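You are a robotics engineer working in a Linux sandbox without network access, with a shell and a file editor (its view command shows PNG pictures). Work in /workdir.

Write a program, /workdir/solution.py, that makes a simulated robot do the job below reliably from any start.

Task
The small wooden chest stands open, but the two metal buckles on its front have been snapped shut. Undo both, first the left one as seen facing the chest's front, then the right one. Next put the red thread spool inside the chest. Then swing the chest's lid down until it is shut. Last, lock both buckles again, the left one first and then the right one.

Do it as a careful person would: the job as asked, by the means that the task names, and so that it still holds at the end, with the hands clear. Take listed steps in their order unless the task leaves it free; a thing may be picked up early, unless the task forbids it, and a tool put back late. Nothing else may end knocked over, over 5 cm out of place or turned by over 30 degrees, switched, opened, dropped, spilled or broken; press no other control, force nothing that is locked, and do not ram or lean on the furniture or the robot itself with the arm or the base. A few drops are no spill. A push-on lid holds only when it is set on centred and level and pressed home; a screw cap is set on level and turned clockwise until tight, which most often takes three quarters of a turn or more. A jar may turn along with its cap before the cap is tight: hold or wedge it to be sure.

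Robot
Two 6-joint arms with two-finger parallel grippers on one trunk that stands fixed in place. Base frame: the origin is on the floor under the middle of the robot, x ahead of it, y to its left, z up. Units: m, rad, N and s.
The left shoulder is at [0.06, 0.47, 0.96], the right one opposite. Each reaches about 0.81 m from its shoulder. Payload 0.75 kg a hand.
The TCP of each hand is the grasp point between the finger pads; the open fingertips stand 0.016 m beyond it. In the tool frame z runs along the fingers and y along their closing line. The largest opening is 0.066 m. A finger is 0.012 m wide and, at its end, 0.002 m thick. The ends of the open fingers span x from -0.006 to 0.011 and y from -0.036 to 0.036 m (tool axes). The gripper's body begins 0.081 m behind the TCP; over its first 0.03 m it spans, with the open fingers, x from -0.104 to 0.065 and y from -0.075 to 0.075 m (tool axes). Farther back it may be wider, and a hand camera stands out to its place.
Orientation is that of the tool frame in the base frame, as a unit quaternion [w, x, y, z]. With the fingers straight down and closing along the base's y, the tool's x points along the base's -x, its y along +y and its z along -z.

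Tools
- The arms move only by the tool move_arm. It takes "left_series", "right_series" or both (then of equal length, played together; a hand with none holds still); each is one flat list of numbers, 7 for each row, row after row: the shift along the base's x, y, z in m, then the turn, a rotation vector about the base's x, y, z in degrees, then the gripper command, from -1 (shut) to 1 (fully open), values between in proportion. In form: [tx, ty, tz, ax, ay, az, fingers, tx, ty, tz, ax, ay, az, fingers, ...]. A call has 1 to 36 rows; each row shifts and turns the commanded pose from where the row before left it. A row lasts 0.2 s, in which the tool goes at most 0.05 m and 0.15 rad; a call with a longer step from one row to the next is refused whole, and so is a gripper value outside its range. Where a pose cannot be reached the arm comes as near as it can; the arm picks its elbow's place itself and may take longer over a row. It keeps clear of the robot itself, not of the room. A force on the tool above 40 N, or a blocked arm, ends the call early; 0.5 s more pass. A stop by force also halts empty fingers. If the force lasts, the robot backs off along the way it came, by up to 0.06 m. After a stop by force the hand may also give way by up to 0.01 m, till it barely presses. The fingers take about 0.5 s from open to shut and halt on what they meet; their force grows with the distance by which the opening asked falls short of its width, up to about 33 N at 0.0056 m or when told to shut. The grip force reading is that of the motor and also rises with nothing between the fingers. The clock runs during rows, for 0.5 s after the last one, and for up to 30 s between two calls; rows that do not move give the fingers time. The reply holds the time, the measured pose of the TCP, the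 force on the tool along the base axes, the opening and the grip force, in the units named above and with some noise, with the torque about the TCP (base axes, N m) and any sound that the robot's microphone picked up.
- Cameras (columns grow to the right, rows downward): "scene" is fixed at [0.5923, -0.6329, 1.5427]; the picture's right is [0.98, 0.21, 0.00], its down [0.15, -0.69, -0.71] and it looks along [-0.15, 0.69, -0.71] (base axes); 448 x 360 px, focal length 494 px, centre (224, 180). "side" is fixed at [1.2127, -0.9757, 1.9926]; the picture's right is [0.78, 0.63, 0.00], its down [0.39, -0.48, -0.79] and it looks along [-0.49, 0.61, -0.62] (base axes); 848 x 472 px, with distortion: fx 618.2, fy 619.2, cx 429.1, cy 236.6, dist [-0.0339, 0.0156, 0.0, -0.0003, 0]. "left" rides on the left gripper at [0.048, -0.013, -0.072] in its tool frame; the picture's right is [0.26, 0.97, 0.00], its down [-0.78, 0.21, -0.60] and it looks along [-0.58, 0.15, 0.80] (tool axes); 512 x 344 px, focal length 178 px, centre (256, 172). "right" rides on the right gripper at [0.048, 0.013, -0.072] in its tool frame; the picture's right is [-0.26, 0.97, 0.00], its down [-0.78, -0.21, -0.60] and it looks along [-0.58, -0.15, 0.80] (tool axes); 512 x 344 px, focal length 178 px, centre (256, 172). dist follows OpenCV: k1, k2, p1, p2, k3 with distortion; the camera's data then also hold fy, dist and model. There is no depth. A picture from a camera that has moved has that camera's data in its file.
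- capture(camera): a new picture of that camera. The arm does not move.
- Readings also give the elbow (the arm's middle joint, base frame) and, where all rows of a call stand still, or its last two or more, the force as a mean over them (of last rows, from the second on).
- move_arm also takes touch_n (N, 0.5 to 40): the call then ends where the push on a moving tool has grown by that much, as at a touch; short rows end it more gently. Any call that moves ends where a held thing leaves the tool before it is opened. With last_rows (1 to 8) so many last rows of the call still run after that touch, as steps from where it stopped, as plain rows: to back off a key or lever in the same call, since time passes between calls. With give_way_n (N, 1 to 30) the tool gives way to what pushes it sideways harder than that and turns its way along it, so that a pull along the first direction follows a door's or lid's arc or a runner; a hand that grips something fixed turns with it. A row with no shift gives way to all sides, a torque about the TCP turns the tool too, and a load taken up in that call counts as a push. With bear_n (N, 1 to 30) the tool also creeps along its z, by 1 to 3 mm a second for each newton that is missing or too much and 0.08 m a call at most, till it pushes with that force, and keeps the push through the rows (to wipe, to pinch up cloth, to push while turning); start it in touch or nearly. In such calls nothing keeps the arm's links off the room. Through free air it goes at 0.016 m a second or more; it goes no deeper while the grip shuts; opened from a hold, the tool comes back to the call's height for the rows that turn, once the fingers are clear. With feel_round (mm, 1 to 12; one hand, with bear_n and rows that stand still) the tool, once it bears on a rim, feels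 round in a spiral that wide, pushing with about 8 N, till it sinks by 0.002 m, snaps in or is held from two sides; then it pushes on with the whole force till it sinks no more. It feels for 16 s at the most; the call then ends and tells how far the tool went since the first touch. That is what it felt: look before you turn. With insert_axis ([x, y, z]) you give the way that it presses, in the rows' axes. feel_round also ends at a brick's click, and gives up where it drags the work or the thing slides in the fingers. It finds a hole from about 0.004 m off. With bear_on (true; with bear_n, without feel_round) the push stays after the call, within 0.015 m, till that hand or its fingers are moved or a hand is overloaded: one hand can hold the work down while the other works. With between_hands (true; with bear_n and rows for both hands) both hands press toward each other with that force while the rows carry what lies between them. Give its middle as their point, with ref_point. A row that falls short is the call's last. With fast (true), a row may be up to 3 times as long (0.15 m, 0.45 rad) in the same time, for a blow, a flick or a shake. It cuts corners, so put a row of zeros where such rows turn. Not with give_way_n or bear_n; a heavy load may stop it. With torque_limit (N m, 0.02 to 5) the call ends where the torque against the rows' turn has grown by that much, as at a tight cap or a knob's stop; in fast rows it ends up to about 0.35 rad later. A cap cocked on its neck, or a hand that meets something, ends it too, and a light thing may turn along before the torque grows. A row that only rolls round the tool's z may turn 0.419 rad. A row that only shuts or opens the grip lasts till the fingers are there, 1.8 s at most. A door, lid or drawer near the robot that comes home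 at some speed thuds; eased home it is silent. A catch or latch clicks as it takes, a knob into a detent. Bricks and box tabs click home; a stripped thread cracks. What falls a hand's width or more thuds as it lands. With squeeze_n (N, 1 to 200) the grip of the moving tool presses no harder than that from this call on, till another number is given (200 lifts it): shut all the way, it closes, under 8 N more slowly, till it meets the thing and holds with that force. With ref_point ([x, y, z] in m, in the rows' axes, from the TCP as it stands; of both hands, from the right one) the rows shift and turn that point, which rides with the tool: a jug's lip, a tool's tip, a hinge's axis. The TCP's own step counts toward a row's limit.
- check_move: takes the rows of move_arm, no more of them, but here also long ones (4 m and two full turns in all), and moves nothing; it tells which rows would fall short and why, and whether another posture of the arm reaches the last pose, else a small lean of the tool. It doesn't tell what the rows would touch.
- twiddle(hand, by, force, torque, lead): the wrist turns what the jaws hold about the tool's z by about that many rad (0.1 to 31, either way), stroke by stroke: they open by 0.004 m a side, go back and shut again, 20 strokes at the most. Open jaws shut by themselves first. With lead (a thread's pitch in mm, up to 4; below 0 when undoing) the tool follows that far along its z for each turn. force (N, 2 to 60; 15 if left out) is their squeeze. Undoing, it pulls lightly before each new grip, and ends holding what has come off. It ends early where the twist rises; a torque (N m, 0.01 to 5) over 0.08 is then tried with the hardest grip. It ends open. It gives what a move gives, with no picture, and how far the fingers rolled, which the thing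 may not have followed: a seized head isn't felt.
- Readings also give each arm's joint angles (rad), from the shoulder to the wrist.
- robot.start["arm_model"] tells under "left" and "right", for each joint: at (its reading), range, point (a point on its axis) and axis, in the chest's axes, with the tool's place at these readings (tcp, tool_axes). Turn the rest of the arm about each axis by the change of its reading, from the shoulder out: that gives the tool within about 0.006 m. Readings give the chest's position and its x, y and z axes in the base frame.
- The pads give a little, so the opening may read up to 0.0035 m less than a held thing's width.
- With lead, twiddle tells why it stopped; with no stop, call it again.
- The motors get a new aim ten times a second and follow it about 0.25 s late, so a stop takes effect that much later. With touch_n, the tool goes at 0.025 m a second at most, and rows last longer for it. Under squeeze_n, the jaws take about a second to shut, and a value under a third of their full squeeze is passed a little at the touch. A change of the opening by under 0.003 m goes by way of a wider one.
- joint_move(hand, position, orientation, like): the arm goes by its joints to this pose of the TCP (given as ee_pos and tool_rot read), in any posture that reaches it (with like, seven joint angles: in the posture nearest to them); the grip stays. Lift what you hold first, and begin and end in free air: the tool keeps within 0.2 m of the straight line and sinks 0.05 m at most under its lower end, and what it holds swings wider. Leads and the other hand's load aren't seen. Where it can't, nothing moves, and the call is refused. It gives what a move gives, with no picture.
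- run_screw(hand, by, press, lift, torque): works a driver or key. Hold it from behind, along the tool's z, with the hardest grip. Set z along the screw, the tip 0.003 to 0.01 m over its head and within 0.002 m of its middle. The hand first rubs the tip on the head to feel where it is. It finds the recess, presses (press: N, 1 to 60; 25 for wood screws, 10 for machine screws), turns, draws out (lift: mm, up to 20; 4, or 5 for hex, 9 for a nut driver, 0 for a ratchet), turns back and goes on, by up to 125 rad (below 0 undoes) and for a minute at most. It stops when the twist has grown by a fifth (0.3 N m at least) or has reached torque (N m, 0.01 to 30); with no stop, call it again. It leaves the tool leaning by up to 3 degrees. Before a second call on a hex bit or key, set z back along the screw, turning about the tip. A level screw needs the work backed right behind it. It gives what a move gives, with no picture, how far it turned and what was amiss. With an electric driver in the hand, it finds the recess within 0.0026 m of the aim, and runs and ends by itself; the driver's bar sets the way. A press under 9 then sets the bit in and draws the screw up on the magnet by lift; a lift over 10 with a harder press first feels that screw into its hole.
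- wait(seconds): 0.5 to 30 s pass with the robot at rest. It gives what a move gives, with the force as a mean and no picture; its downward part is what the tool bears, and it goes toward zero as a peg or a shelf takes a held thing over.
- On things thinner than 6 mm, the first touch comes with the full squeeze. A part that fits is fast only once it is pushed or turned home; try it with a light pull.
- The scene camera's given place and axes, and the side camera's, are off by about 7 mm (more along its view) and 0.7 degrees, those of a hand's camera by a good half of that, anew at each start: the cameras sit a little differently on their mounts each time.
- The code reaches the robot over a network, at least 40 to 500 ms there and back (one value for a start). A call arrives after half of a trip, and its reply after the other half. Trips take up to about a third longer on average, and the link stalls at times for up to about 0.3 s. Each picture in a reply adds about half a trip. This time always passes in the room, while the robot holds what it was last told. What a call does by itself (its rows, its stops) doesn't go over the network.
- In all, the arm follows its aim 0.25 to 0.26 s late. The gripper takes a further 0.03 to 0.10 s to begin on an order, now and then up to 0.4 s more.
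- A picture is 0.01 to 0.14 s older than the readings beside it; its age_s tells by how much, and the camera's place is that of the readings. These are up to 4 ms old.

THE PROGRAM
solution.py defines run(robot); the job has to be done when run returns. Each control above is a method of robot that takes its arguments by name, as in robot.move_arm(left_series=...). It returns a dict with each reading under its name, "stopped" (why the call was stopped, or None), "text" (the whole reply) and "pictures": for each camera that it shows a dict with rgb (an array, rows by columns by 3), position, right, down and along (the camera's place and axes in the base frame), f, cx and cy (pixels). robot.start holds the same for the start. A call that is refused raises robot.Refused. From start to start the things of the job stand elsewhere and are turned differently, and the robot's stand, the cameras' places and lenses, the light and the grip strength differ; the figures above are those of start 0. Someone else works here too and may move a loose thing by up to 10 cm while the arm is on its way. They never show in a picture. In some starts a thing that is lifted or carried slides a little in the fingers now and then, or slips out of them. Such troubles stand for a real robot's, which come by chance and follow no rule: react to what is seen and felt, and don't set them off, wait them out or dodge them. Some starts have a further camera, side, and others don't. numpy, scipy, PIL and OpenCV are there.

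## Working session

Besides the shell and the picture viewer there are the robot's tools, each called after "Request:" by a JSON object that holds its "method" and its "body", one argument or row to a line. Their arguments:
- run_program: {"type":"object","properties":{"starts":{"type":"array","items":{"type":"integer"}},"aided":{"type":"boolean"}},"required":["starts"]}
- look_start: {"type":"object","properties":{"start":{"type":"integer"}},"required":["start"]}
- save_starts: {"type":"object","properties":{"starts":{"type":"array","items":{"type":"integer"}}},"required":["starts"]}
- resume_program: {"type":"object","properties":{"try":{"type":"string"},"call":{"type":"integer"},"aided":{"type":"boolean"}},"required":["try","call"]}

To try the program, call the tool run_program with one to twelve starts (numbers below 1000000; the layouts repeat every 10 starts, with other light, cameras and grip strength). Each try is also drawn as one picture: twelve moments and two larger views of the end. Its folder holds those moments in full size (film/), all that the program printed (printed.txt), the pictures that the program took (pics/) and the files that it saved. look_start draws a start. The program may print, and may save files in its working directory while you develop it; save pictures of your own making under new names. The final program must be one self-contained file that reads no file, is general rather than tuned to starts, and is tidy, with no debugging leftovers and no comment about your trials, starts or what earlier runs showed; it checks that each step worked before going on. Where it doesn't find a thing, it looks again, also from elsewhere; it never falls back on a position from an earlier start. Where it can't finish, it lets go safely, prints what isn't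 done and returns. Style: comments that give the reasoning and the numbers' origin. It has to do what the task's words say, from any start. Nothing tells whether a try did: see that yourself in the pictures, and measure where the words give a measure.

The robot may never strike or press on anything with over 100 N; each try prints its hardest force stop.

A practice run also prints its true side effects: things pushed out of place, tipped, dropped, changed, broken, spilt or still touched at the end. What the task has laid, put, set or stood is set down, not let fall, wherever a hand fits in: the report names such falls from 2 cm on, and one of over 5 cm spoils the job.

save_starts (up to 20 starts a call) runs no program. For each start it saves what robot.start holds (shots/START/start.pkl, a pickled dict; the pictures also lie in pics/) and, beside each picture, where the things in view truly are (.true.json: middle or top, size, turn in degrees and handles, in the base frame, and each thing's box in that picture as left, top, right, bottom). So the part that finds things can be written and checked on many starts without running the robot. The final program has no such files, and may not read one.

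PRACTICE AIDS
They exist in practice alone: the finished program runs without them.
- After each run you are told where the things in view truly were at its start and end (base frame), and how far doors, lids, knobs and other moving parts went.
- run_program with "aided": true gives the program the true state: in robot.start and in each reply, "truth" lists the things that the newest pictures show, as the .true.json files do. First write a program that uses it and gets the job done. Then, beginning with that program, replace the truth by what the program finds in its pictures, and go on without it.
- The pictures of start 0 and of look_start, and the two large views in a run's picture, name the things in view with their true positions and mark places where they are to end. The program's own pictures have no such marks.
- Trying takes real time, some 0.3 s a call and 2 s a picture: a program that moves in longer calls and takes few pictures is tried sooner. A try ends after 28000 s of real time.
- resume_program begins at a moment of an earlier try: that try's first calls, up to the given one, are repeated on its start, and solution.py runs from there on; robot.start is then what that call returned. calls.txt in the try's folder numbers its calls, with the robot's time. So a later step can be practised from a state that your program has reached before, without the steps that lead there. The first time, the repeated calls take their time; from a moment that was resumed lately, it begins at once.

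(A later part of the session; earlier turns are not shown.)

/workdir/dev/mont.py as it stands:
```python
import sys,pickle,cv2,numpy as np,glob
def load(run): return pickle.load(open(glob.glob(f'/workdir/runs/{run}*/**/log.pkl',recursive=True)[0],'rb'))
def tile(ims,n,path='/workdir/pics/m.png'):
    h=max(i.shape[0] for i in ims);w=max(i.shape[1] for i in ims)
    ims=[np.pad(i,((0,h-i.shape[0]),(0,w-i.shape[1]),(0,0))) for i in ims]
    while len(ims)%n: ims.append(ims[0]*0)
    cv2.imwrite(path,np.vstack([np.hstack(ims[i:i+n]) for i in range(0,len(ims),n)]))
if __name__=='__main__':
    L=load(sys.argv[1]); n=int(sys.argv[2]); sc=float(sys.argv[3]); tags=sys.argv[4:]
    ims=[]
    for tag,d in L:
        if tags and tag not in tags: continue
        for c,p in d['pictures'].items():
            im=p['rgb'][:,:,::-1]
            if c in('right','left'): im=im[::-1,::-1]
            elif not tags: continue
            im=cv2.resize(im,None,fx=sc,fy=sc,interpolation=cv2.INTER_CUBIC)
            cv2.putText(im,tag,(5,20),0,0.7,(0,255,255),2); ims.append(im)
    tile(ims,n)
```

Request:
{"method": "run_program", "body": {
  "starts": [2],
  "aided": true
}}

```text
start 2: the program ran to its end; ended at 239 s after 151 calls; force stops 2, the hardest at 50 N; side effects: none; picture: runs/011_start2/film.png
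truly, at the start (base frame, m): left chest buckle middle [0.415, 0.063, 0.842], turned to 170.0 degrees (shut 170.0, open 0.0); right chest buckle middle [0.651, -0.172, 0.842], turned to 170.0 degrees (shut 170.0, open 0.0); thread spool middle [0.519, -0.078, 0.781], turned -67.0 degrees; wooden chest middle [0.598, 0.012, 0.833], turned -45.0 degrees; chest lid middle [0.683, 0.097, 0.992], turned to 95.0 degrees (shut 0.0, open 95.0); sponge middle [0.459, 0.545, 1.029]; water jug middle [0.346, 0.714, 1.085], turned 155.0 degrees; top right pine drawer middle [0.525, 0.592, 0.872], slid to 0.0 (shut 0.0, open 0.3); left lid strap middle [0.552, 0.195, 1.039], turned to 88.0 degrees (shut 0.0, open -100.0); kettle switch middle [0.227, 0.881, 1.051], turned to 0.0 degrees (shut 0.0, open 14.0); spray bottle trigger middle [0.582, 0.801, 1.238], turned to -0.0 degrees (shut 0.0, open 20.0); spray bottle middle [0.615, 0.785, 1.148], turned -25.0 degrees
truly, at the end (base frame, m): left chest buckle middle [0.456, 0.089, 0.81], turned to 1.9 degrees (shut 170.0, open 0.0); right chest buckle middle [0.652, -0.181, 0.816], turned to 53.3 degrees (shut 170.0, open 0.0); thread spool middle [0.519, -0.078, 0.781], turned -67.0 degrees; wooden chest middle [0.631, 0.014, 0.833], turned -52.0 degrees; chest lid middle [0.631, 0.014, 0.932], turned to -0.0 degrees (shut 0.0, open 95.0); right lid strap middle [0.662, -0.173, 0.861], turned to 0.6 degrees (shut 0.0, open -100.0); right chest handle middle [0.737, -0.164, 0.829], turned to -50.0 degrees (shut -50.0, open 78.0); notions box lid middle [0.697, -0.071, 0.863], turned -52.0 degrees; left lid strap middle [0.456, 0.089, 0.861], turned to -0.9 degrees (shut 0.0, open -100.0); left chest handle middle [0.475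, 0.172, 0.843], turned to -3.0 degrees (shut -50.0, open 78.0); notions box middle [0.616, 0.034, 0.793], turned -52.0 degrees; charm organiser right clip middle [0.823, 0.033, 0.788], turned to -0.0 degrees (shut 0.0, open 100.0); filigree panel middle [0.769, 0.135, 0.785], turned -35.0 degrees; flower brad card middle [0.94, -0.021, 0.764], turned -45.0 degrees; filigree corner middle [0.781, 0.154, 0.791], turned -32.0 degrees; charm organiser lid middle [0.81, 0.152, 0.827], turned to -0.0 degrees (shut 0.0, open 165.0)
truly, parts that move: left chest buckle turns from 170 (shut) to 0 (open) degrees: 170 at the start, 1.6 to 170 on the way, 1.9 at the end; right chest buckle turns from 170 (shut) to 0 (open) degrees: 170 at the start, 4.5 to 170 on the way, 53.3 at the end; chest lid turns from 0 (shut) to 95 (open) degrees: 95 at the start, -0 to 95 on the way, -0 at the end; top right pine drawer slides from 0 (shut) to 300 (open) mm: 0 at the start, 0 to 0 on the way, 0 at the end; left lid strap turns from 0 (shut) to -100 (open) degrees: 88 at the start, -17.7 to 88.9 on the way, -0.9 at the end; kettle switch turns from 0 (shut) to 14 (open) degrees: 0 at the start, 0 to 0 on the way, 0 at the end; spray bottle trigger turns from 0 (shut) to 20 (open) degrees: -0 at the start, -0 to -0 on the way, -0 at the end; left chest handle turns from -50 (shut) to 78 (open) degrees: -0.2 at the start, -3 to -0.2 on the way, -3 at the end
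  -1.9] {'LB': 1.9, 'RB': 4.8, 'L': -0.0, 'LLS': -1.0, 'RLS': 0.1} [0.626, 0.01, 0.833]  
L4d t 144.4 found 0.29 tip [-162.3  -99.6  119.2] d [0. 0. 0.] gap 49.6 F [ -7.7 -13.8   5.6] {'LB': 1.9, 'RB': 4.8, 'L': -0.0, 'LLS': -1.0, 'RLS': 0.1} [0.626, 0.01, 0.833]  
   at [-163.7  -78.4  110.6] want [-166.5  -91.4   46.8]
L4g t 171.0 found 0.61 tip [-168.   -91.1  146.3] d [0.5 0.7 3.2] gap 0.0 F [ 0.1 -2.2 -8.8] {'LB': 1.9, 'RB': 4.8, 'L': -0.0, 'LLS': -1.0, 'RLS': 0.1} [0.626, 0.01, 0.833]  
   want [-166.5 -108.9   75.3]
L4j t 176.2 found 0.59 tip [-147.5 -117.5  174.2] d [-2.5 -1.6 -0.6] gap 65.8 F [ -9.7 -13.9  -1.2] {'LB': 1.9, 'RB': 4.8, 'L': -0.0, 'LLS': -1.0, 'RLS': 0.1} [0.626, 0.01, 0.833]  
   at [-165.1  -85.3   73.6] want [-166.5  -89.    37.5]
L5g t 197.1 found 0.28 tip [-163.5  -90.   107.8] d [0. 0. 0.] gap 12.9 F [ -9.4 -16.2   3.5] {'LB': 1.9, 'RB': 4.8, 'L': -0.0, 'LLS': -1.0, 'RLS': 0.1} [0.626, 0.01, 0.833]  
   want [-166.5  -98.    76.3]
L5j t 200.4 found 0.41 tip [-146.4 -114.7  154.2] d [0. 0. 0.] gap 66.0 F [-11.7 -16.6  -1.9] {'LB': 1.9, 'RB': 4.8, 'L': -0.0, 'LLS': -1.0, 'RLS': 0.1} [0.626, 0.01, 0.833]  
Rbb t 204.9 found 0.71 tip [ 178.1 -133.5  167.9] d [12.1 -2.2  6.5] gap 66.0 F [-18.8  -5.7   0.7] {'LB': 1.9, 'RB': 4.8, 'L': -0.0, 'RLS': 0.1, 'LLS': -1.0} [0.626, 0.01, 0.833]  
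R4d t 207.6 found 0.52 tip [ 166.8 -100.9   73. ] d [0. 0. 0.] gap 50.1 F [-13.1  -5.5   6.2] {'LB': 1.9, 'RB': 4.8, 'L': -0.0, 'RLS': 0.1, 'LLS': -1.0} [0.626, 0.01, 0.833]  
   at [164.3 -94.6  50.1] want [166.5 -92.2  46.9]
R4g t 219.3 found 0.65 tip [166.4 -99.8  86. ] d [-2.8  0.8 -0.7] gap 27.0 F [-18.7  -6.3   4.5] {'LB': 1.9, 'RB': 44.2, 'L': -0.0, 'RLS': 0.1, 'LLS': -0.9} [0.629, 0.013, 0.833] stopped in row 6 (right hand): the held thing left the tool; the commanded pose is now the measured one 
   want [ 166.5 -108.7   75.3]
R4j t 225.1 found 0.43 tip [ 144.5 -126.3   89.7] d [0. 0. 0.] gap 66.0 F [-3.3 -1.4 -9.5] {'LB': 1.9, 'RB': 44.2, 'L': -0.0, 'RLS': 0.6, 'LLS': -0.9} [0.629, 0.013, 0.833]  
   at [ 145.3 -130.4    5.4] want [ 166.5 -103.4   38.2]
R5g t 234.7 found 0.92 tip [ 167.  -113.8    4.1] d [ 1.3 -0.9 -1.5] gap 12.6 F [-22.9 -10.1  13.2] {'LB': 1.9, 'RB': 53.3, 'L': -0.0, 'RLS': 0.6, 'LLS': -0.9} [0.631, 0.014, 0.833]  
   want [166.5 -98.   76.3]
R5j t 238.3 found 0.64 tip [ 149.2 -128.5  101.2] d [ 1.  -1.6  2.5] gap 65.9 F [-1.1 -0.9 -8.4] {'LB': 1.9, 'RB': 53.3, 'L': -0.0, 'RLS': 0.6, 'LLS': -0.9} [0.631, 0.014, 0.833]
```

```bash
cd /workdir; cat runs/011*/printed.txt | sed "s/'//g; s/ found / /; s/ d \[[^]]*\]//" | cut -c1-250 | head -75
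```

```text
a t 3.3 0.87 tip [ -52.7 -185.1  266.5] gap 66.2 F [4.8 6.5 7.9] {LB: 170.0, RB: 170.0, L: 95.0, LLS: 88.0, RLS: 88.0} [0.598, 0.012, 0.833]  
Lb t 6.4 0.85 tip [-169.  -143.6  150.2] gap 66.2 F [ -9.7 -18.1  -0.2] {LB: 170.0, RB: 170.0, L: 95.0, LLS: 88.0, RLS: 88.0} [0.598, 0.012, 0.833]  
L1d t 8.9 0.87 tip [-165.1 -106.    83.8] gap 50.1 F [ -9.5 -17.    4.5] {LB: 170.0, RB: 170.0, L: 95.0, LLS: 88.0} [0.598, 0.012, 0.833]  
   at [-166.4  -94.2   76.9] want [-166.5  -93.9   78.5]
L1g t 18.5 0.89 tip [-166.7 -109.5   65.4] gap 35.2 F [ -6.4 -12.1   0. ] {LB: 126.9, RB: 170.0, L: 95.0, LLS: 88.4} [0.599, 0.012, 0.833] stopped in row 6 (right hand): the held thing left the tool; the commanded pose is now the measured one 
   want [-166.5 -110.1   62.3]
L1j t 22.8 0.80 tip [-146.9 -123.5  132.4] gap 65.8 F [-0.6 -1.7 -9.1] {LB: 127.7, RB: 170.0, L: 95.0, LLS: 88.4, RLS: 88.5} [0.599, 0.012, 0.833]  
   at [-167.7 -104.5   85.5] want [-166.5 -105.    84.4]
L2g t 35.4 0.90 tip [-167.6  -95.6   47.7] gap 13.3 F [-10.1 -17.9   5.2] {LB: 1.6, RB: 170.0, L: 95.0, LLS: 88.6} [0.599, 0.012, 0.833]  
   want [-166.5  -94.3   47.5]
L2j t 38.6 0.83 tip [-147.8 -127.   123.3] gap 66.1 F [-1.4 -2.1 -8.4] {LB: 2.0, RB: 170.0, L: 95.0, LLS: 88.6, RLS: 88.6} [0.599, 0.012, 0.833]  
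Rb t 42.9 0.89 tip [ 162.8 -150.3  148. ] gap 66.1 F [-20.8  -7.7  -1.5] {LB: 2.0, RB: 170.0, L: 95.0, RLS: 88.6, LLS: 88.6} [0.599, 0.012, 0.833]  
R1d t 45.5 0.88 tip [ 159.2 -107.4   82.3] gap 49.9 F [-16.2  -6.3   3.9] {LB: 2.0, RB: 170.0, L: 95.0, RLS: 88.6} [0.599, 0.012, 0.833]  
   at [166.  -93.8  78.4] want [166.5 -93.9  78.5]
R1g t 55.9 0.87 tip [ 166.5 -110.9   64.2] gap 37.6 F [5.9 0.8 5.6] {LB: 2.0, RB: 106.6, L: 95.0, RLS: 88.8, LLS: 88.8} [0.599, 0.013, 0.833]  
   want [ 166.5 -110.1   62.3]
R1j t 60.5 0.88 tip [ 144.8 -129.   120.9] gap 66.0 F [-3.2 -1.5 -8.6] {LB: 2.0, RB: 105.3, L: 95.0, RLS: 88.8, LLS: 88.8} [0.599, 0.013, 0.833]  
   at [ 167.  -111.1   79.1] want [ 166.5 -110.7   79. ]
R2g t 70.9 0.91 tip [ 165.  -101.4   44.6] gap 12.8 F [-22.   -8.5   4.7] {LB: 2.0, RB: 6.2, L: 95.0, RLS: 88.9} [0.599, 0.013, 0.833]  
   want [166.5 -98.5  47.9]
R2j t 74.0 0.87 tip [ 146.8 -127.5  121.8] gap 66.1 F [-3.3 -1.9 -8.6] {LB: 2.0, RB: 4.8, L: 95.0, RLS: 88.9, LLS: 88.9} [0.599, 0.013, 0.833]  
w t 76.8 0.84 tip [ 101.8 -218.3  229.7] gap 66.1 F [16.5  7.   0.7] {LB: 2.0, RB: 4.8, L: 95.0, RLS: 88.9, LLS: 88.9} [0.599, 0.013, 0.833]  
la t 79.5 0.78 tip [-307.     8.4  303.2] gap 66.0 F [0.  0.6 5.5] {LB: 2.0, RB: 4.8, L: 95.0, LLS: 88.9, RLS: 88.9} [0.599, 0.013, 0.833]  
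ld t 85.3 0.68 tip [-200.4  116.8  212.7] gap 66.0 F [-10.2   1.2   5.4] {LB: 2.0, RB: 4.8, L: 95.0, LLS: 88.9, RLS: 88.9} [0.599, 0.013, 0.833]  
  at [-168.3   57.4  207.8] want [-169.    61.   208.4]
r52 t 76.8 0.85 tip [ 102.2 -218.9  230.2] gap 66.1 F [16.5  7.   0.7] {LB: 2.0, RB: 4.8, L: 44.8, LLS: 49.1, RLS: 48.8} [0.599, 0.013, 0.833]  
c52 scene {LB: 2.0, RB: 4.8, L: 44.6, LLS: 49.1, RLS: 48.8}
s1 t 95.0 0.72 tip [176.7 -70.2 220.6] gap 49.9 F [-23.2  -7.3  -1.5] {LB: 2.0, RB: 4.8, L: 43.9, RLS: 48.7, LLS: 49.1} [0.599, 0.013, 0.833]  
s3 t 100.5 0.00 tip [176.  -21.4 200.7] gap 27.0 F [-7.  -3.   2.5] {LB: 2.0, RB: 4.8, L: 43.2, RLS: 49.1, LLS: 49.0} [0.599, 0.013, 0.833]  
t2 t 110.2 0.00 tip [-161.4  -79.1  186.8] gap 0.2 F [-6.9 10.1  3.2] {LB: 2.0, RB: 4.8, L: 44.8, RLS: 0.5, LLS: 18.7} [0.6, 0.014, 0.833]  
t3 scene {LB: 2.0, RB: 4.8, L: 44.8, RLS: 0.4, LLS: 18.7}
u29 t 112.6 0.00 tip [170.5 -81.2 182.7] gap 24.4 F [28.7 10.7  2.7] {LB: 2.0, RB: 4.8, L: 32.8, RLS: -5.3, LLS: -17.7} [0.629, 0.015, 0.834]  
v29 t 114.3 0.00 tip [-165.9 -103.1  154.6] gap 0.2 F [-5.8 10.2  3.6] {LB: 2.0, RB: 4.8, L: 32.1, RLS: -5.9, LLS: 18.5} [0.629, 0.015, 0.833]  
u19 t 116.3 0.00 tip [168.9 -93.3 153.9] gap 23.7 F [6.8 1.4 9.4] {LB: 2.0, RB: 4.8, L: 26.3, RLS: -1.6, LLS: 15.8} [0.625, 0.009, 0.833]  
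v19 t 118.0 0.00 tip [-166.3 -106.3  124.4] gap 0.2 F [-6.3 10.   3.2] {LB: 2.0, RB: 4.8, L: 26.4, RLS: -1.5, LLS: 15.9} [0.625, 0.009, 0.833]  
u9 t 119.8 0.00 tip [169.1 -93.1 153.9] gap 24.2 F [13.7  2.2 23.2] {LB: 1.9, RB: 4.8, L: 25.9, RLS: -2.9, LLS: 15.9} [0.625, 0.009, 0.833]  
v9 t 121.4 0.00 tip [-165.7 -105.2  110.2] gap 0.2 F [-8.   8.5  4. ] {LB: 1.9, RB: 4.8, L: 25.9, RLS: -2.9, LLS: 16.0} [0.625, 0.009, 0.833]  
u-1 t 123.7 0.00 tip [169.7 -92.  153.6] gap 24.3 F [-8.9 -8.2 36.6] {LB: 1.9, RB: 4.8, L: 25.6, RLS: -3.2, LLS: 15.9} [0.625, 0.01, 0.833]  
v-1 t 125.9 0.00 tip [-210.  -105.7  129.9] gap 0.2 F [ 9.1 -8.4 -7.9] {LB: 1.9, RB: 4.8, L: 25.6, RLS: -3.5, LLS: 15.9} [0.626, 0.01, 0.833]  
u6 t 127.9 0.71 tip [159.6 -90.4 149.1] gap 50.1 F [ 0.3  0.1 -1.2] {LB: 1.9, RB: 4.8, L: 3.3, RLS: 0.0, LLS: -3.5} [0.626, 0.01, 0.833]  
u7j t 131.8 0.42 tip [ 154.9 -115.   204.9] gap 65.8 F [-19.5  -8.   -2.5] {LB: 1.9, RB: 4.8, L: -0.0, LLS: -1.0, RLS: 0.1} [0.626, 0.01, 0.833]  
u8 t 137.3 0.62 tip [  -0.1 -185.4  260.5] gap 65.8 F [15.9 10.4  2.6] {LB: 1.9, RB: 4.8, L: -0.0, LLS: -1.0, RLS: 0.1} [0.626, 0.01, 0.833]  
Lbb t 140.8 0.65 tip [-158.4 -141.3  199. ] gap 65.8 F [ -8.1 -16.3  -1.9] {LB: 1.9, RB: 4.8, L: -0.0, LLS: -1.0, RLS: 0.1} [0.626, 0.01, 0.833]  
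L4d t 144.4 0.29 tip [-162.3  -99.6  119.2] gap 49.6 F [ -7.7 -13.8   5.6] {LB: 1.9, RB: 4.8, L: -0.0, LLS: -1.0, RLS: 0.1} [0.626, 0.01, 0.833]  
   at [-163.7  -78.4  110.6] want [-166.5  -91.4   46.8]
L4g t 171.0 0.61 tip [-168.   -91.1  146.3] gap 0.0 F [ 0.1 -2.2 -8.8] {LB: 1.9, RB: 4.8, L: -0.0, LLS: -1.0, RLS: 0.1} [0.626, 0.01, 0.833]  
   want [-166.5 -108.9   75.3]
L4j t 176.2 0.59 tip [-147.5 -117.5  174.2] gap 65.8 F [ -9.7 -13.9  -1.2] {LB: 1.9, RB: 4.8, L: -0.0, LLS: -1.0, RLS: 0.1} [0.626, 0.01, 0.833]  
   at [-165.1  -85.3   73.6] want [-166.5  -89.    37.5]
L5g t 197.1 0.28 tip [-163.5  -90.   107.8] gap 12.9 F [ -9.4 -16.2   3.5] {LB: 1.9, RB: 4.8, L: -0.0, LLS: -1.0, RLS: 0.1} [0.626, 0.01, 0.833]  
   want [-166.5  -98.    76.3]
L5j t 200.4 0.41 tip [-146.4 -114.7  154.2] gap 66.0 F [-11.7 -16.6  -1.9] {LB: 1.9, RB: 4.8, L: -0.0, LLS: -1.0, RLS: 0.1} [0.626, 0.01, 0.833]  
Rbb t 204.9 0.71 tip [ 178.1 -133.5  167.9] gap 66.0 F [-18.8  -5.7   0.7] {LB: 1.9, RB: 4.8, L: -0.0, RLS: 0.1, LLS: -1.0} [0.626, 0.01, 0.833]  
R4d t 207.6 0.52 tip [ 166.8 -100.9   73. ] gap 50.1 F [-13.1  -5.5   6.2] {LB: 1.9, RB: 4.8, L: -0.0, RLS: 0.1, LLS: -1.0} [0.626, 0.01, 0.833]  
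   at [164.3 -94.6  50.1] want [166.5 -92.2  46.9]
R4g t 219.3 0.65 tip [166.4 -99.8  86. ] gap 27.0 F [-18.7  -6.3   4.5] {LB: 1.9, RB: 44.2, L: -0.0, RLS: 0.1, LLS: -0.9} [0.629, 0.013, 0.833] stopped in row 6 (right hand): the held thing left the tool; the commanded pose is now the measured one 
   want [ 166.5 -108.7   75.3]
R4j t 225.1 0.43 tip [ 144.5 -126.3   89.7] gap 66.0 F [-3.3 -1.4 -9.5] {LB: 1.9, RB: 44.2, L: -0.0, RLS: 0.6, LLS: -0.9} [0.629, 0.013, 0.833]  
   at [ 145.3 -130.4    5.4] want [ 166.5 -103.4   38.2]
R5g t 234.7 0.92 tip [ 167.  -113.8    4.1] gap 12.6 F [-22.9 -10.1  13.2] {LB: 1.9, RB: 53.3, L: -0.0, RLS: 0.6, LLS: -0.9} [0.631, 0.014, 0.833]  
   want [166.5 -98.   76.3]
R5j t 238.3 0.64 tip [ 149.2 -128.5  101.2] gap 65.9 F [-1.1 -0.9 -8.4] {LB: 1.9, RB: 53.3, L: -0.0, RLS: 0.6, LLS: -0.9} [0.631, 0.014, 0.833]  
```

View /workdir/runs/011_start2/film.png

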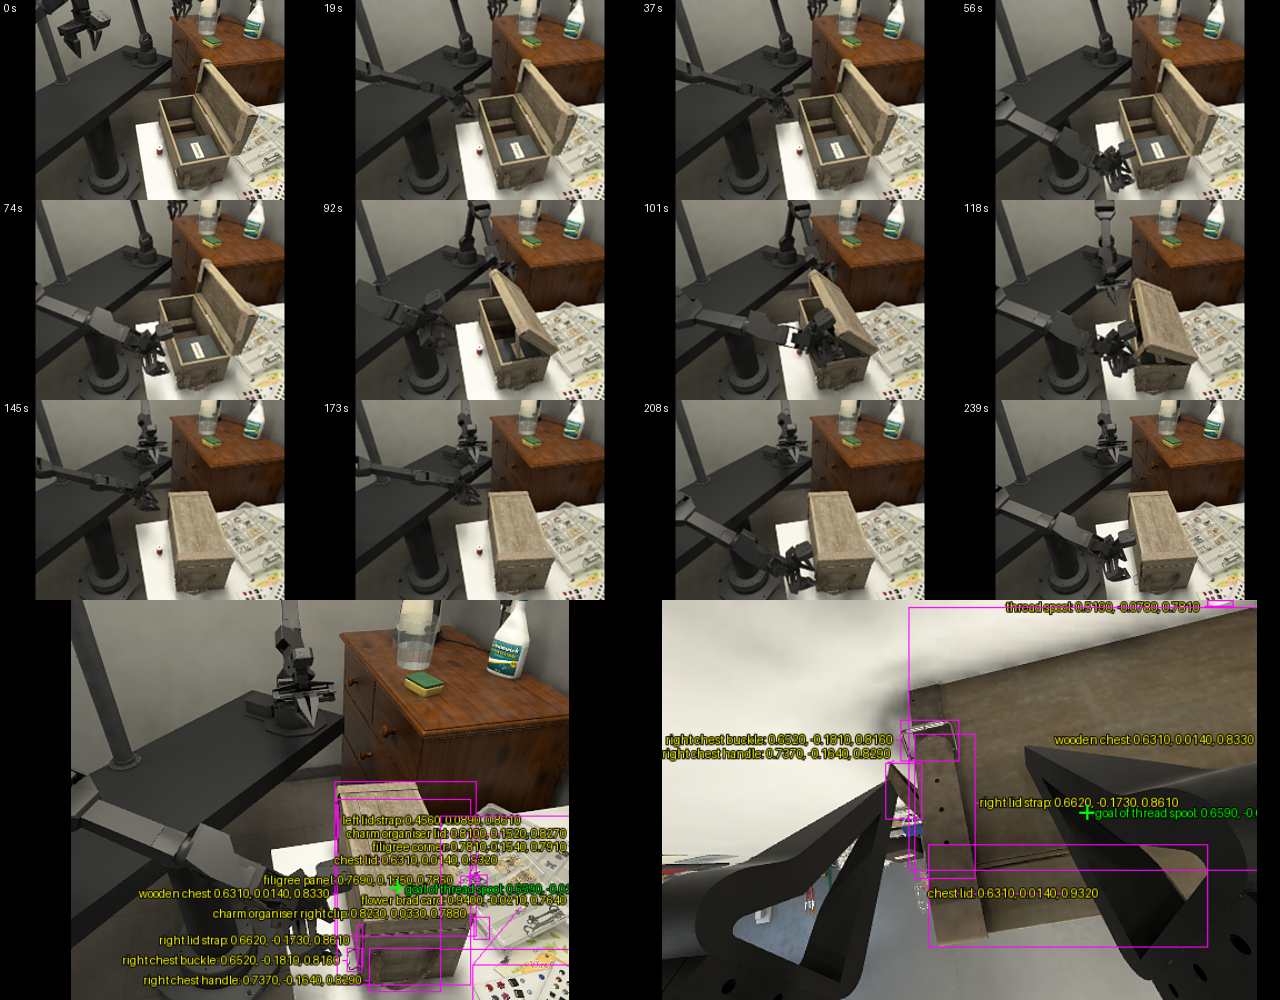

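```bash
cd /workdir/dev; python3 mont.py 011 3 1.0 s3 t2 t3 u29 v29 u19 u8 R4d R4g
```

```text
(no output)
```

View /workdir/pics/m.png

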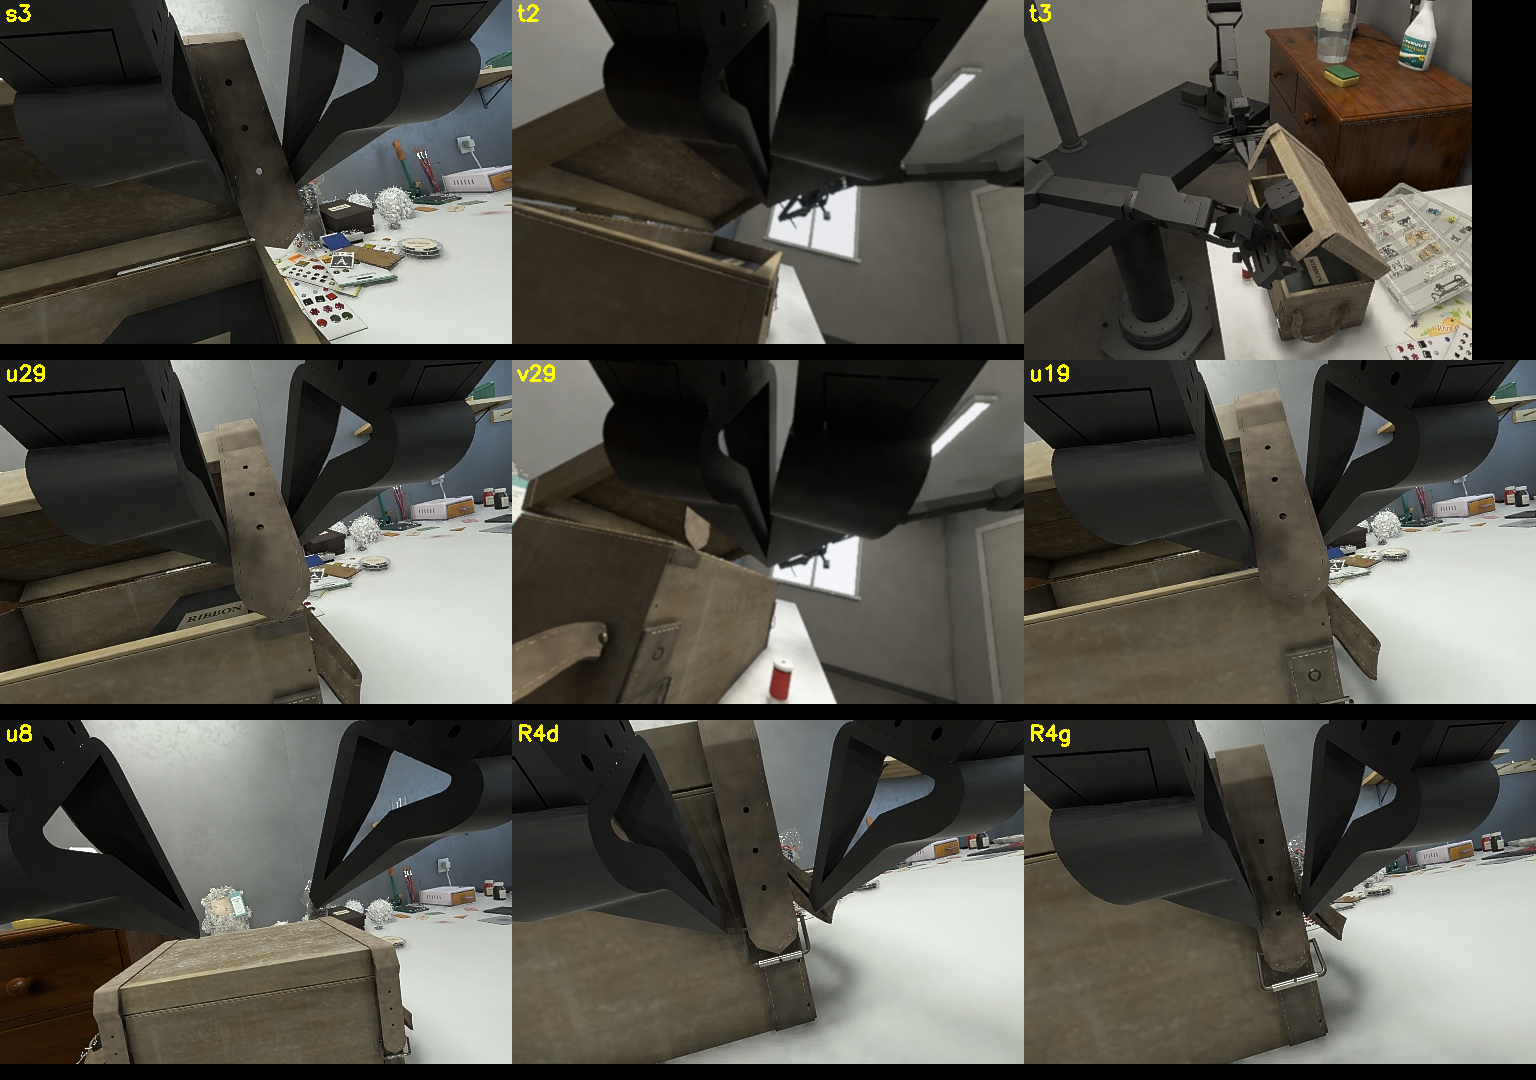

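```bash
cd /workdir; awk 'NR>=78 && NR<=112' runs/011*/calls.txt | cut -c1-330; ls runs/011*
```

```text
78 111.0 s capture
79 112.6 s move_arm
80 112.9 s capture
81 114.3 s move_arm
82 114.6 s capture
83 116.3 s move_arm
84 116.6 s capture
85 118.0 s move_arm
86 118.3 s capture
87 119.8 s move_arm
88 120.2 s capture
89 121.4 s move_arm
90 121.7 s capture
91 123.7 s move_arm
92 124.0 s capture
93 125.9 s move_arm
94 126.3 s capture
95 127.9 s move_arm
96 128.2 s capture
97 129.9 s move_arm
98 131.8 s move_arm
99 132.1 s capture
100 134.7 s move_arm
101 137.3 s move_arm
102 137.7 s capture
103 140.8 s move_arm
104 141.1 s capture
105 144.4 s move_arm
106 144.7 s capture
107 150.0 s move_arm
108 154.4 s move_arm
109 158.9 s move_arm
110 163.3 s move_arm
111 167.8 s move_arm
112 171.0 s move_arm
calls.txt
film
film.png
log.pkl
pics
printed.txt
solution.py
```

```bash
cd /workdir; ls . src dev runs; cat src/10_head.py src/20_arm.py
```

```text
.:
__pycache__
dev
pics
runs
shots
solution.py
src
start0

dev:
a2.py
a3.py
arm1.py
base.py
dbg.py
e1.py
e2.py
e3.py
e4.py
e5.py
e6.py
e7.py
e8.py
e9.py
f1.pkl
f1.py
f2.pkl
f2.py
f3.pkl
f3.py
g1.py
g2.py
kin.py
lib0.py
mk.sh
mont.py
t1.py
trk.py
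vis0.py
z1.py
z2.py
z3.py
z4.py
z5.py
z6.py
z7.py
z8.py

runs:
002_start0
003_start0
004_start0
004_start1
005_start0
006_start0
007_start0
008_start0
009_start0
010_start0
011_start2

src:
10_head.py
20_arm.py
30_vision.py
40_world.py
"""Undo a chest's two buckles, put the red spool in, shut the lid, lock up again.

The arm's readings are off by millimetres and degrees, while a buckle is only
33 mm long. So everything is planned in the chest's own frame, and the hand
cameras measure where the fingers truly are in it, by fitting the chest's edges
and the fingers' edges to each picture.

Chest frame: origin on the table under the chest's middle, u to the right as
seen facing its front, v towards its back, w up. Lengths are in metres.
"""
import cv2
import numpy as np
from scipy.spatial.transform import Rotation

# The chest's measures come from fitting its edges in pictures from many sides.
HALF_U, HALF_V, RIM, WALL = 0.181, 0.087, 0.147, 0.008
LID_HEIGHT, LID_OPEN = 0.033, 95.0
LID_HINGE = np.array([0.0, 0.088, RIM])
BAND_U, BAND_THICK = 0.1535, 0.0015     # inner edge of the leather corner bands
BUCKLE_U = {"left": -0.1665, "right": 0.1665}
BUCKLE_V, BUCKLE_W = -0.093, 0.066      # the buckles' hinge
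LOCKED, UNDONE = 170.0, 0.0             # degrees up from hanging straight down
TABLE_Z = 0.76                          # first guess, refined with the chest's pose

# Tool frame: the middle of the fingertips' end edge, and the widest opening.
TIP = np.array([0.0026, 0.0, 0.016])
MAX_GAP = 0.066


class Failed(Exception):
    """A step can't be finished; the text says why."""


class OutOfReach(Failed):
    """The arm has no posture for a pose."""


def unit(v):
    return np.asarray(v, float) / np.linalg.norm(v)


def turn(vector):
    """Rotation matrix of a rotation vector."""
    return cv2.Rodrigues(np.asarray(vector, float))[0]


def turn_between(start, end):
    """Rotation vector that takes one orientation to another."""
    return Rotation.from_matrix(end @ start.T).as_rotvec()


def about_u(degrees):
    return turn([np.radians(degrees), 0, 0])


def about_w(degrees):
    return turn([0, 0, np.radians(degrees)])


def tool_axes(pitch, yaw=0.0, roll=0.0):
    """Fingers along v and closing along u, then dipped, swung and rolled (degrees)."""
    level = np.array([[0.0, -1, 0], [0, 0, 1], [-1, 0, 0]])
    return about_w(yaw) @ about_u(-pitch) @ level @ about_w(roll)


def shifted(pose, delta):
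    """A pose moved by a shift (3 numbers) and a rotation vector (3 numbers)."""
    return pose[0] + delta[:3], turn(delta[3:]) @ pose[1]


def pose_change(start, end):
    return np.r_[end[0] - start[0], turn_between(start[1], end[1])]


def on_lid(points, angle):
    """Where points of the shut lid are when it stands open by angle degrees."""
    return (np.asarray(points, float) - LID_HINGE) @ about_u(-angle).T + LID_HINGE


# ---------------------------------------------------------------- the arms

class Arm:
    """One arm, moved in its own readings, with its joints' friction made up for."""

    JOINTS = [0, 1, 3, 4, 5, 6]     # the third of the seven readings is no joint

    def __init__(self, robot, hand):
        self.robot, self.hand = robot, hand
        model = robot.start["arm_model"][hand]
        trunk = np.array(robot.start["chest position"])
        self.at = np.array(model["at"])[self.JOINTS]
        self.limits = np.array(model["range"])[self.JOINTS]
        self.points = np.array(model["point"])[self.JOINTS] + trunk
        self.axes = np.array([unit(model["axis"][j]) for j in self.JOINTS])
        self.tcp = np.array(model["tcp"]) + trunk
        self.tcp_axes = Rotation.from_matrix(np.array(model["tool_axes"]).T).as_matrix()
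        # A joint sticks while reading minus command is within this band (rad).
        # The shoulder's and elbow's bands are wide and offset by gravity. These
        # are typical values from free moves; every free move refines them.
        self.rising = np.array([-3, 2, 0, -4, -6, -4]) * 1e-3
        self.falling = np.array([3, 44, 22, 3, 6, 4]) * 1e-3
        self.grip = 1.0
        self.read(robot.start)
        self.lag = np.zeros(6)
        self.command = self.forward(self.q)

    def forward(self, q, jacobian=False):
        """Pose of the TCP at these joint angles."""
        axes, shift, joints = np.eye(3), np.zeros(3), []
        for point, axis, angle in zip(self.points, self.axes, q - self.at):
            joints.append((axes @ point + shift, axes @ axis))
            step = turn(axis * angle)
            shift = shift + axes @ (point - step @ point)
            axes = axes @ step
        pose = axes @ self.tcp + shift, axes @ self.tcp_axes
        if not jacobian:
            return pose
        points, directions = np.array(joints).transpose(1, 0, 2)
        return pose, np.vstack([np.cross(directions, pose[0] - points).T, directions.T])

    def inverse(self, pose, q):
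        """Joint angles near q for a pose, with room left for the friction's lead."""
        low, high = self.limits[:, 0] + 0.05, self.limits[:, 1] - 0.05
        low[2] = 0.42       # the elbow is straight at 0.2 rad, and weak close to that
        for _ in range(80):
            now, jac = self.forward(q, jacobian=True)
            error = pose_change(now, pose)
            if np.linalg.norm(error) < 3e-5:
                return q
            step = jac.T @ np.linalg.solve(jac @ jac.T + 2e-5 * np.eye(6), error)
            q = np.clip(q + step * min(1.0, 0.2 / np.abs(step).max()), low, high)
        raise OutOfReach(f"the {self.hand} arm can't reach {np.round(pose[0], 3)}")

    def read(self, reply):
        self.reply = reply
        self.gap = reply[self.hand + "_finger_gap"]
        # The angles are rounded to 1 mrad; the TCP's reading is finer and refines them.
        q = np.array(reply[self.hand + "_joint angles"])[self.JOINTS]
        pose, jac = self.forward(q, jacobian=True)
        miss = np.array(reply[self.hand + "_ee_pos"]) - pose[0]
        self.q = q + jac[:3].T @ np.linalg.solve(jac[:3] @ jac[:3].T + 3e-3 * np.eye(3), miss)

    def follow(self, postures, grip=None, settle=0, free=True, **options):
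        """Take the joints through these postures; False if the robot stopped early.

        Each joint is commanded ahead by its friction band's edge on the side
        it moves to. free says that nothing is touched, so that what is left of
        the lag at the end is friction and may be learnt.
        """
        self.grip = self.grip if grip is None else grip
        rows, command, q, travel = [], self.command, self.q, np.zeros(6)
        for posture in postures:
            step, q = posture - q, posture
            travel = np.where(step * travel >= 0, travel + step, step)
            self.lag = np.where(travel > 0.0015, self.rising,
                                np.where(travel < -0.0015, self.falling, self.lag))
            target = self.forward(q - self.lag)
            change = pose_change(command, target)
            # A row may go 0.05 m and 0.15 rad.
            count = int(max(np.linalg.norm(change[:3]) / 0.049,
                            np.linalg.norm(change[3:]) / 0.148)) + 1
            rows += [[*change[:3] / count, *np.degrees(change[3:]) / count, self.grip]] * count
            command = target
        rows += [[0, 0, 0, 0, 0, 0, self.grip]] * settle
        for first in range(0, len(rows), 36):
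            series = [float(x) for row in rows[first:first + 36] for x in row]
            self.read(self.robot.move_arm(**{self.hand + "_series": series}, **options))
            if self.reply["stopped"]:
                self.command, self.lag = self.forward(self.q), np.zeros(6)
                return False
        self.command = command
        if free:
            miss = np.where(np.abs(travel) > 0.002, np.clip(self.q - q, -0.015, 0.015), 0)
            self.rising = self.rising + miss * np.where(travel > 0, 0.5, 0.15)
            self.falling = self.falling + miss * np.where(travel < 0, 0.5, 0.15)
        return True

    def set_gap(self, gap, **options):
        self.follow([], grip=2 * gap / MAX_GAP - 1, settle=2, free=False, **options)

    def jump(self, q):
        """Go to a posture through free air; this also makes the command known exactly."""
        position, axes = self.forward(q)
        self.read(self.robot.joint_move(
            hand=self.hand, position=position.tolist(),
            orientation=np.roll(Rotation.from_matrix(axes).as_quat(), 1).tolist(),
            like=np.insert(q, 2, 0).tolist()))
        self.command, self.lag = (position, axes), self.q - q
```

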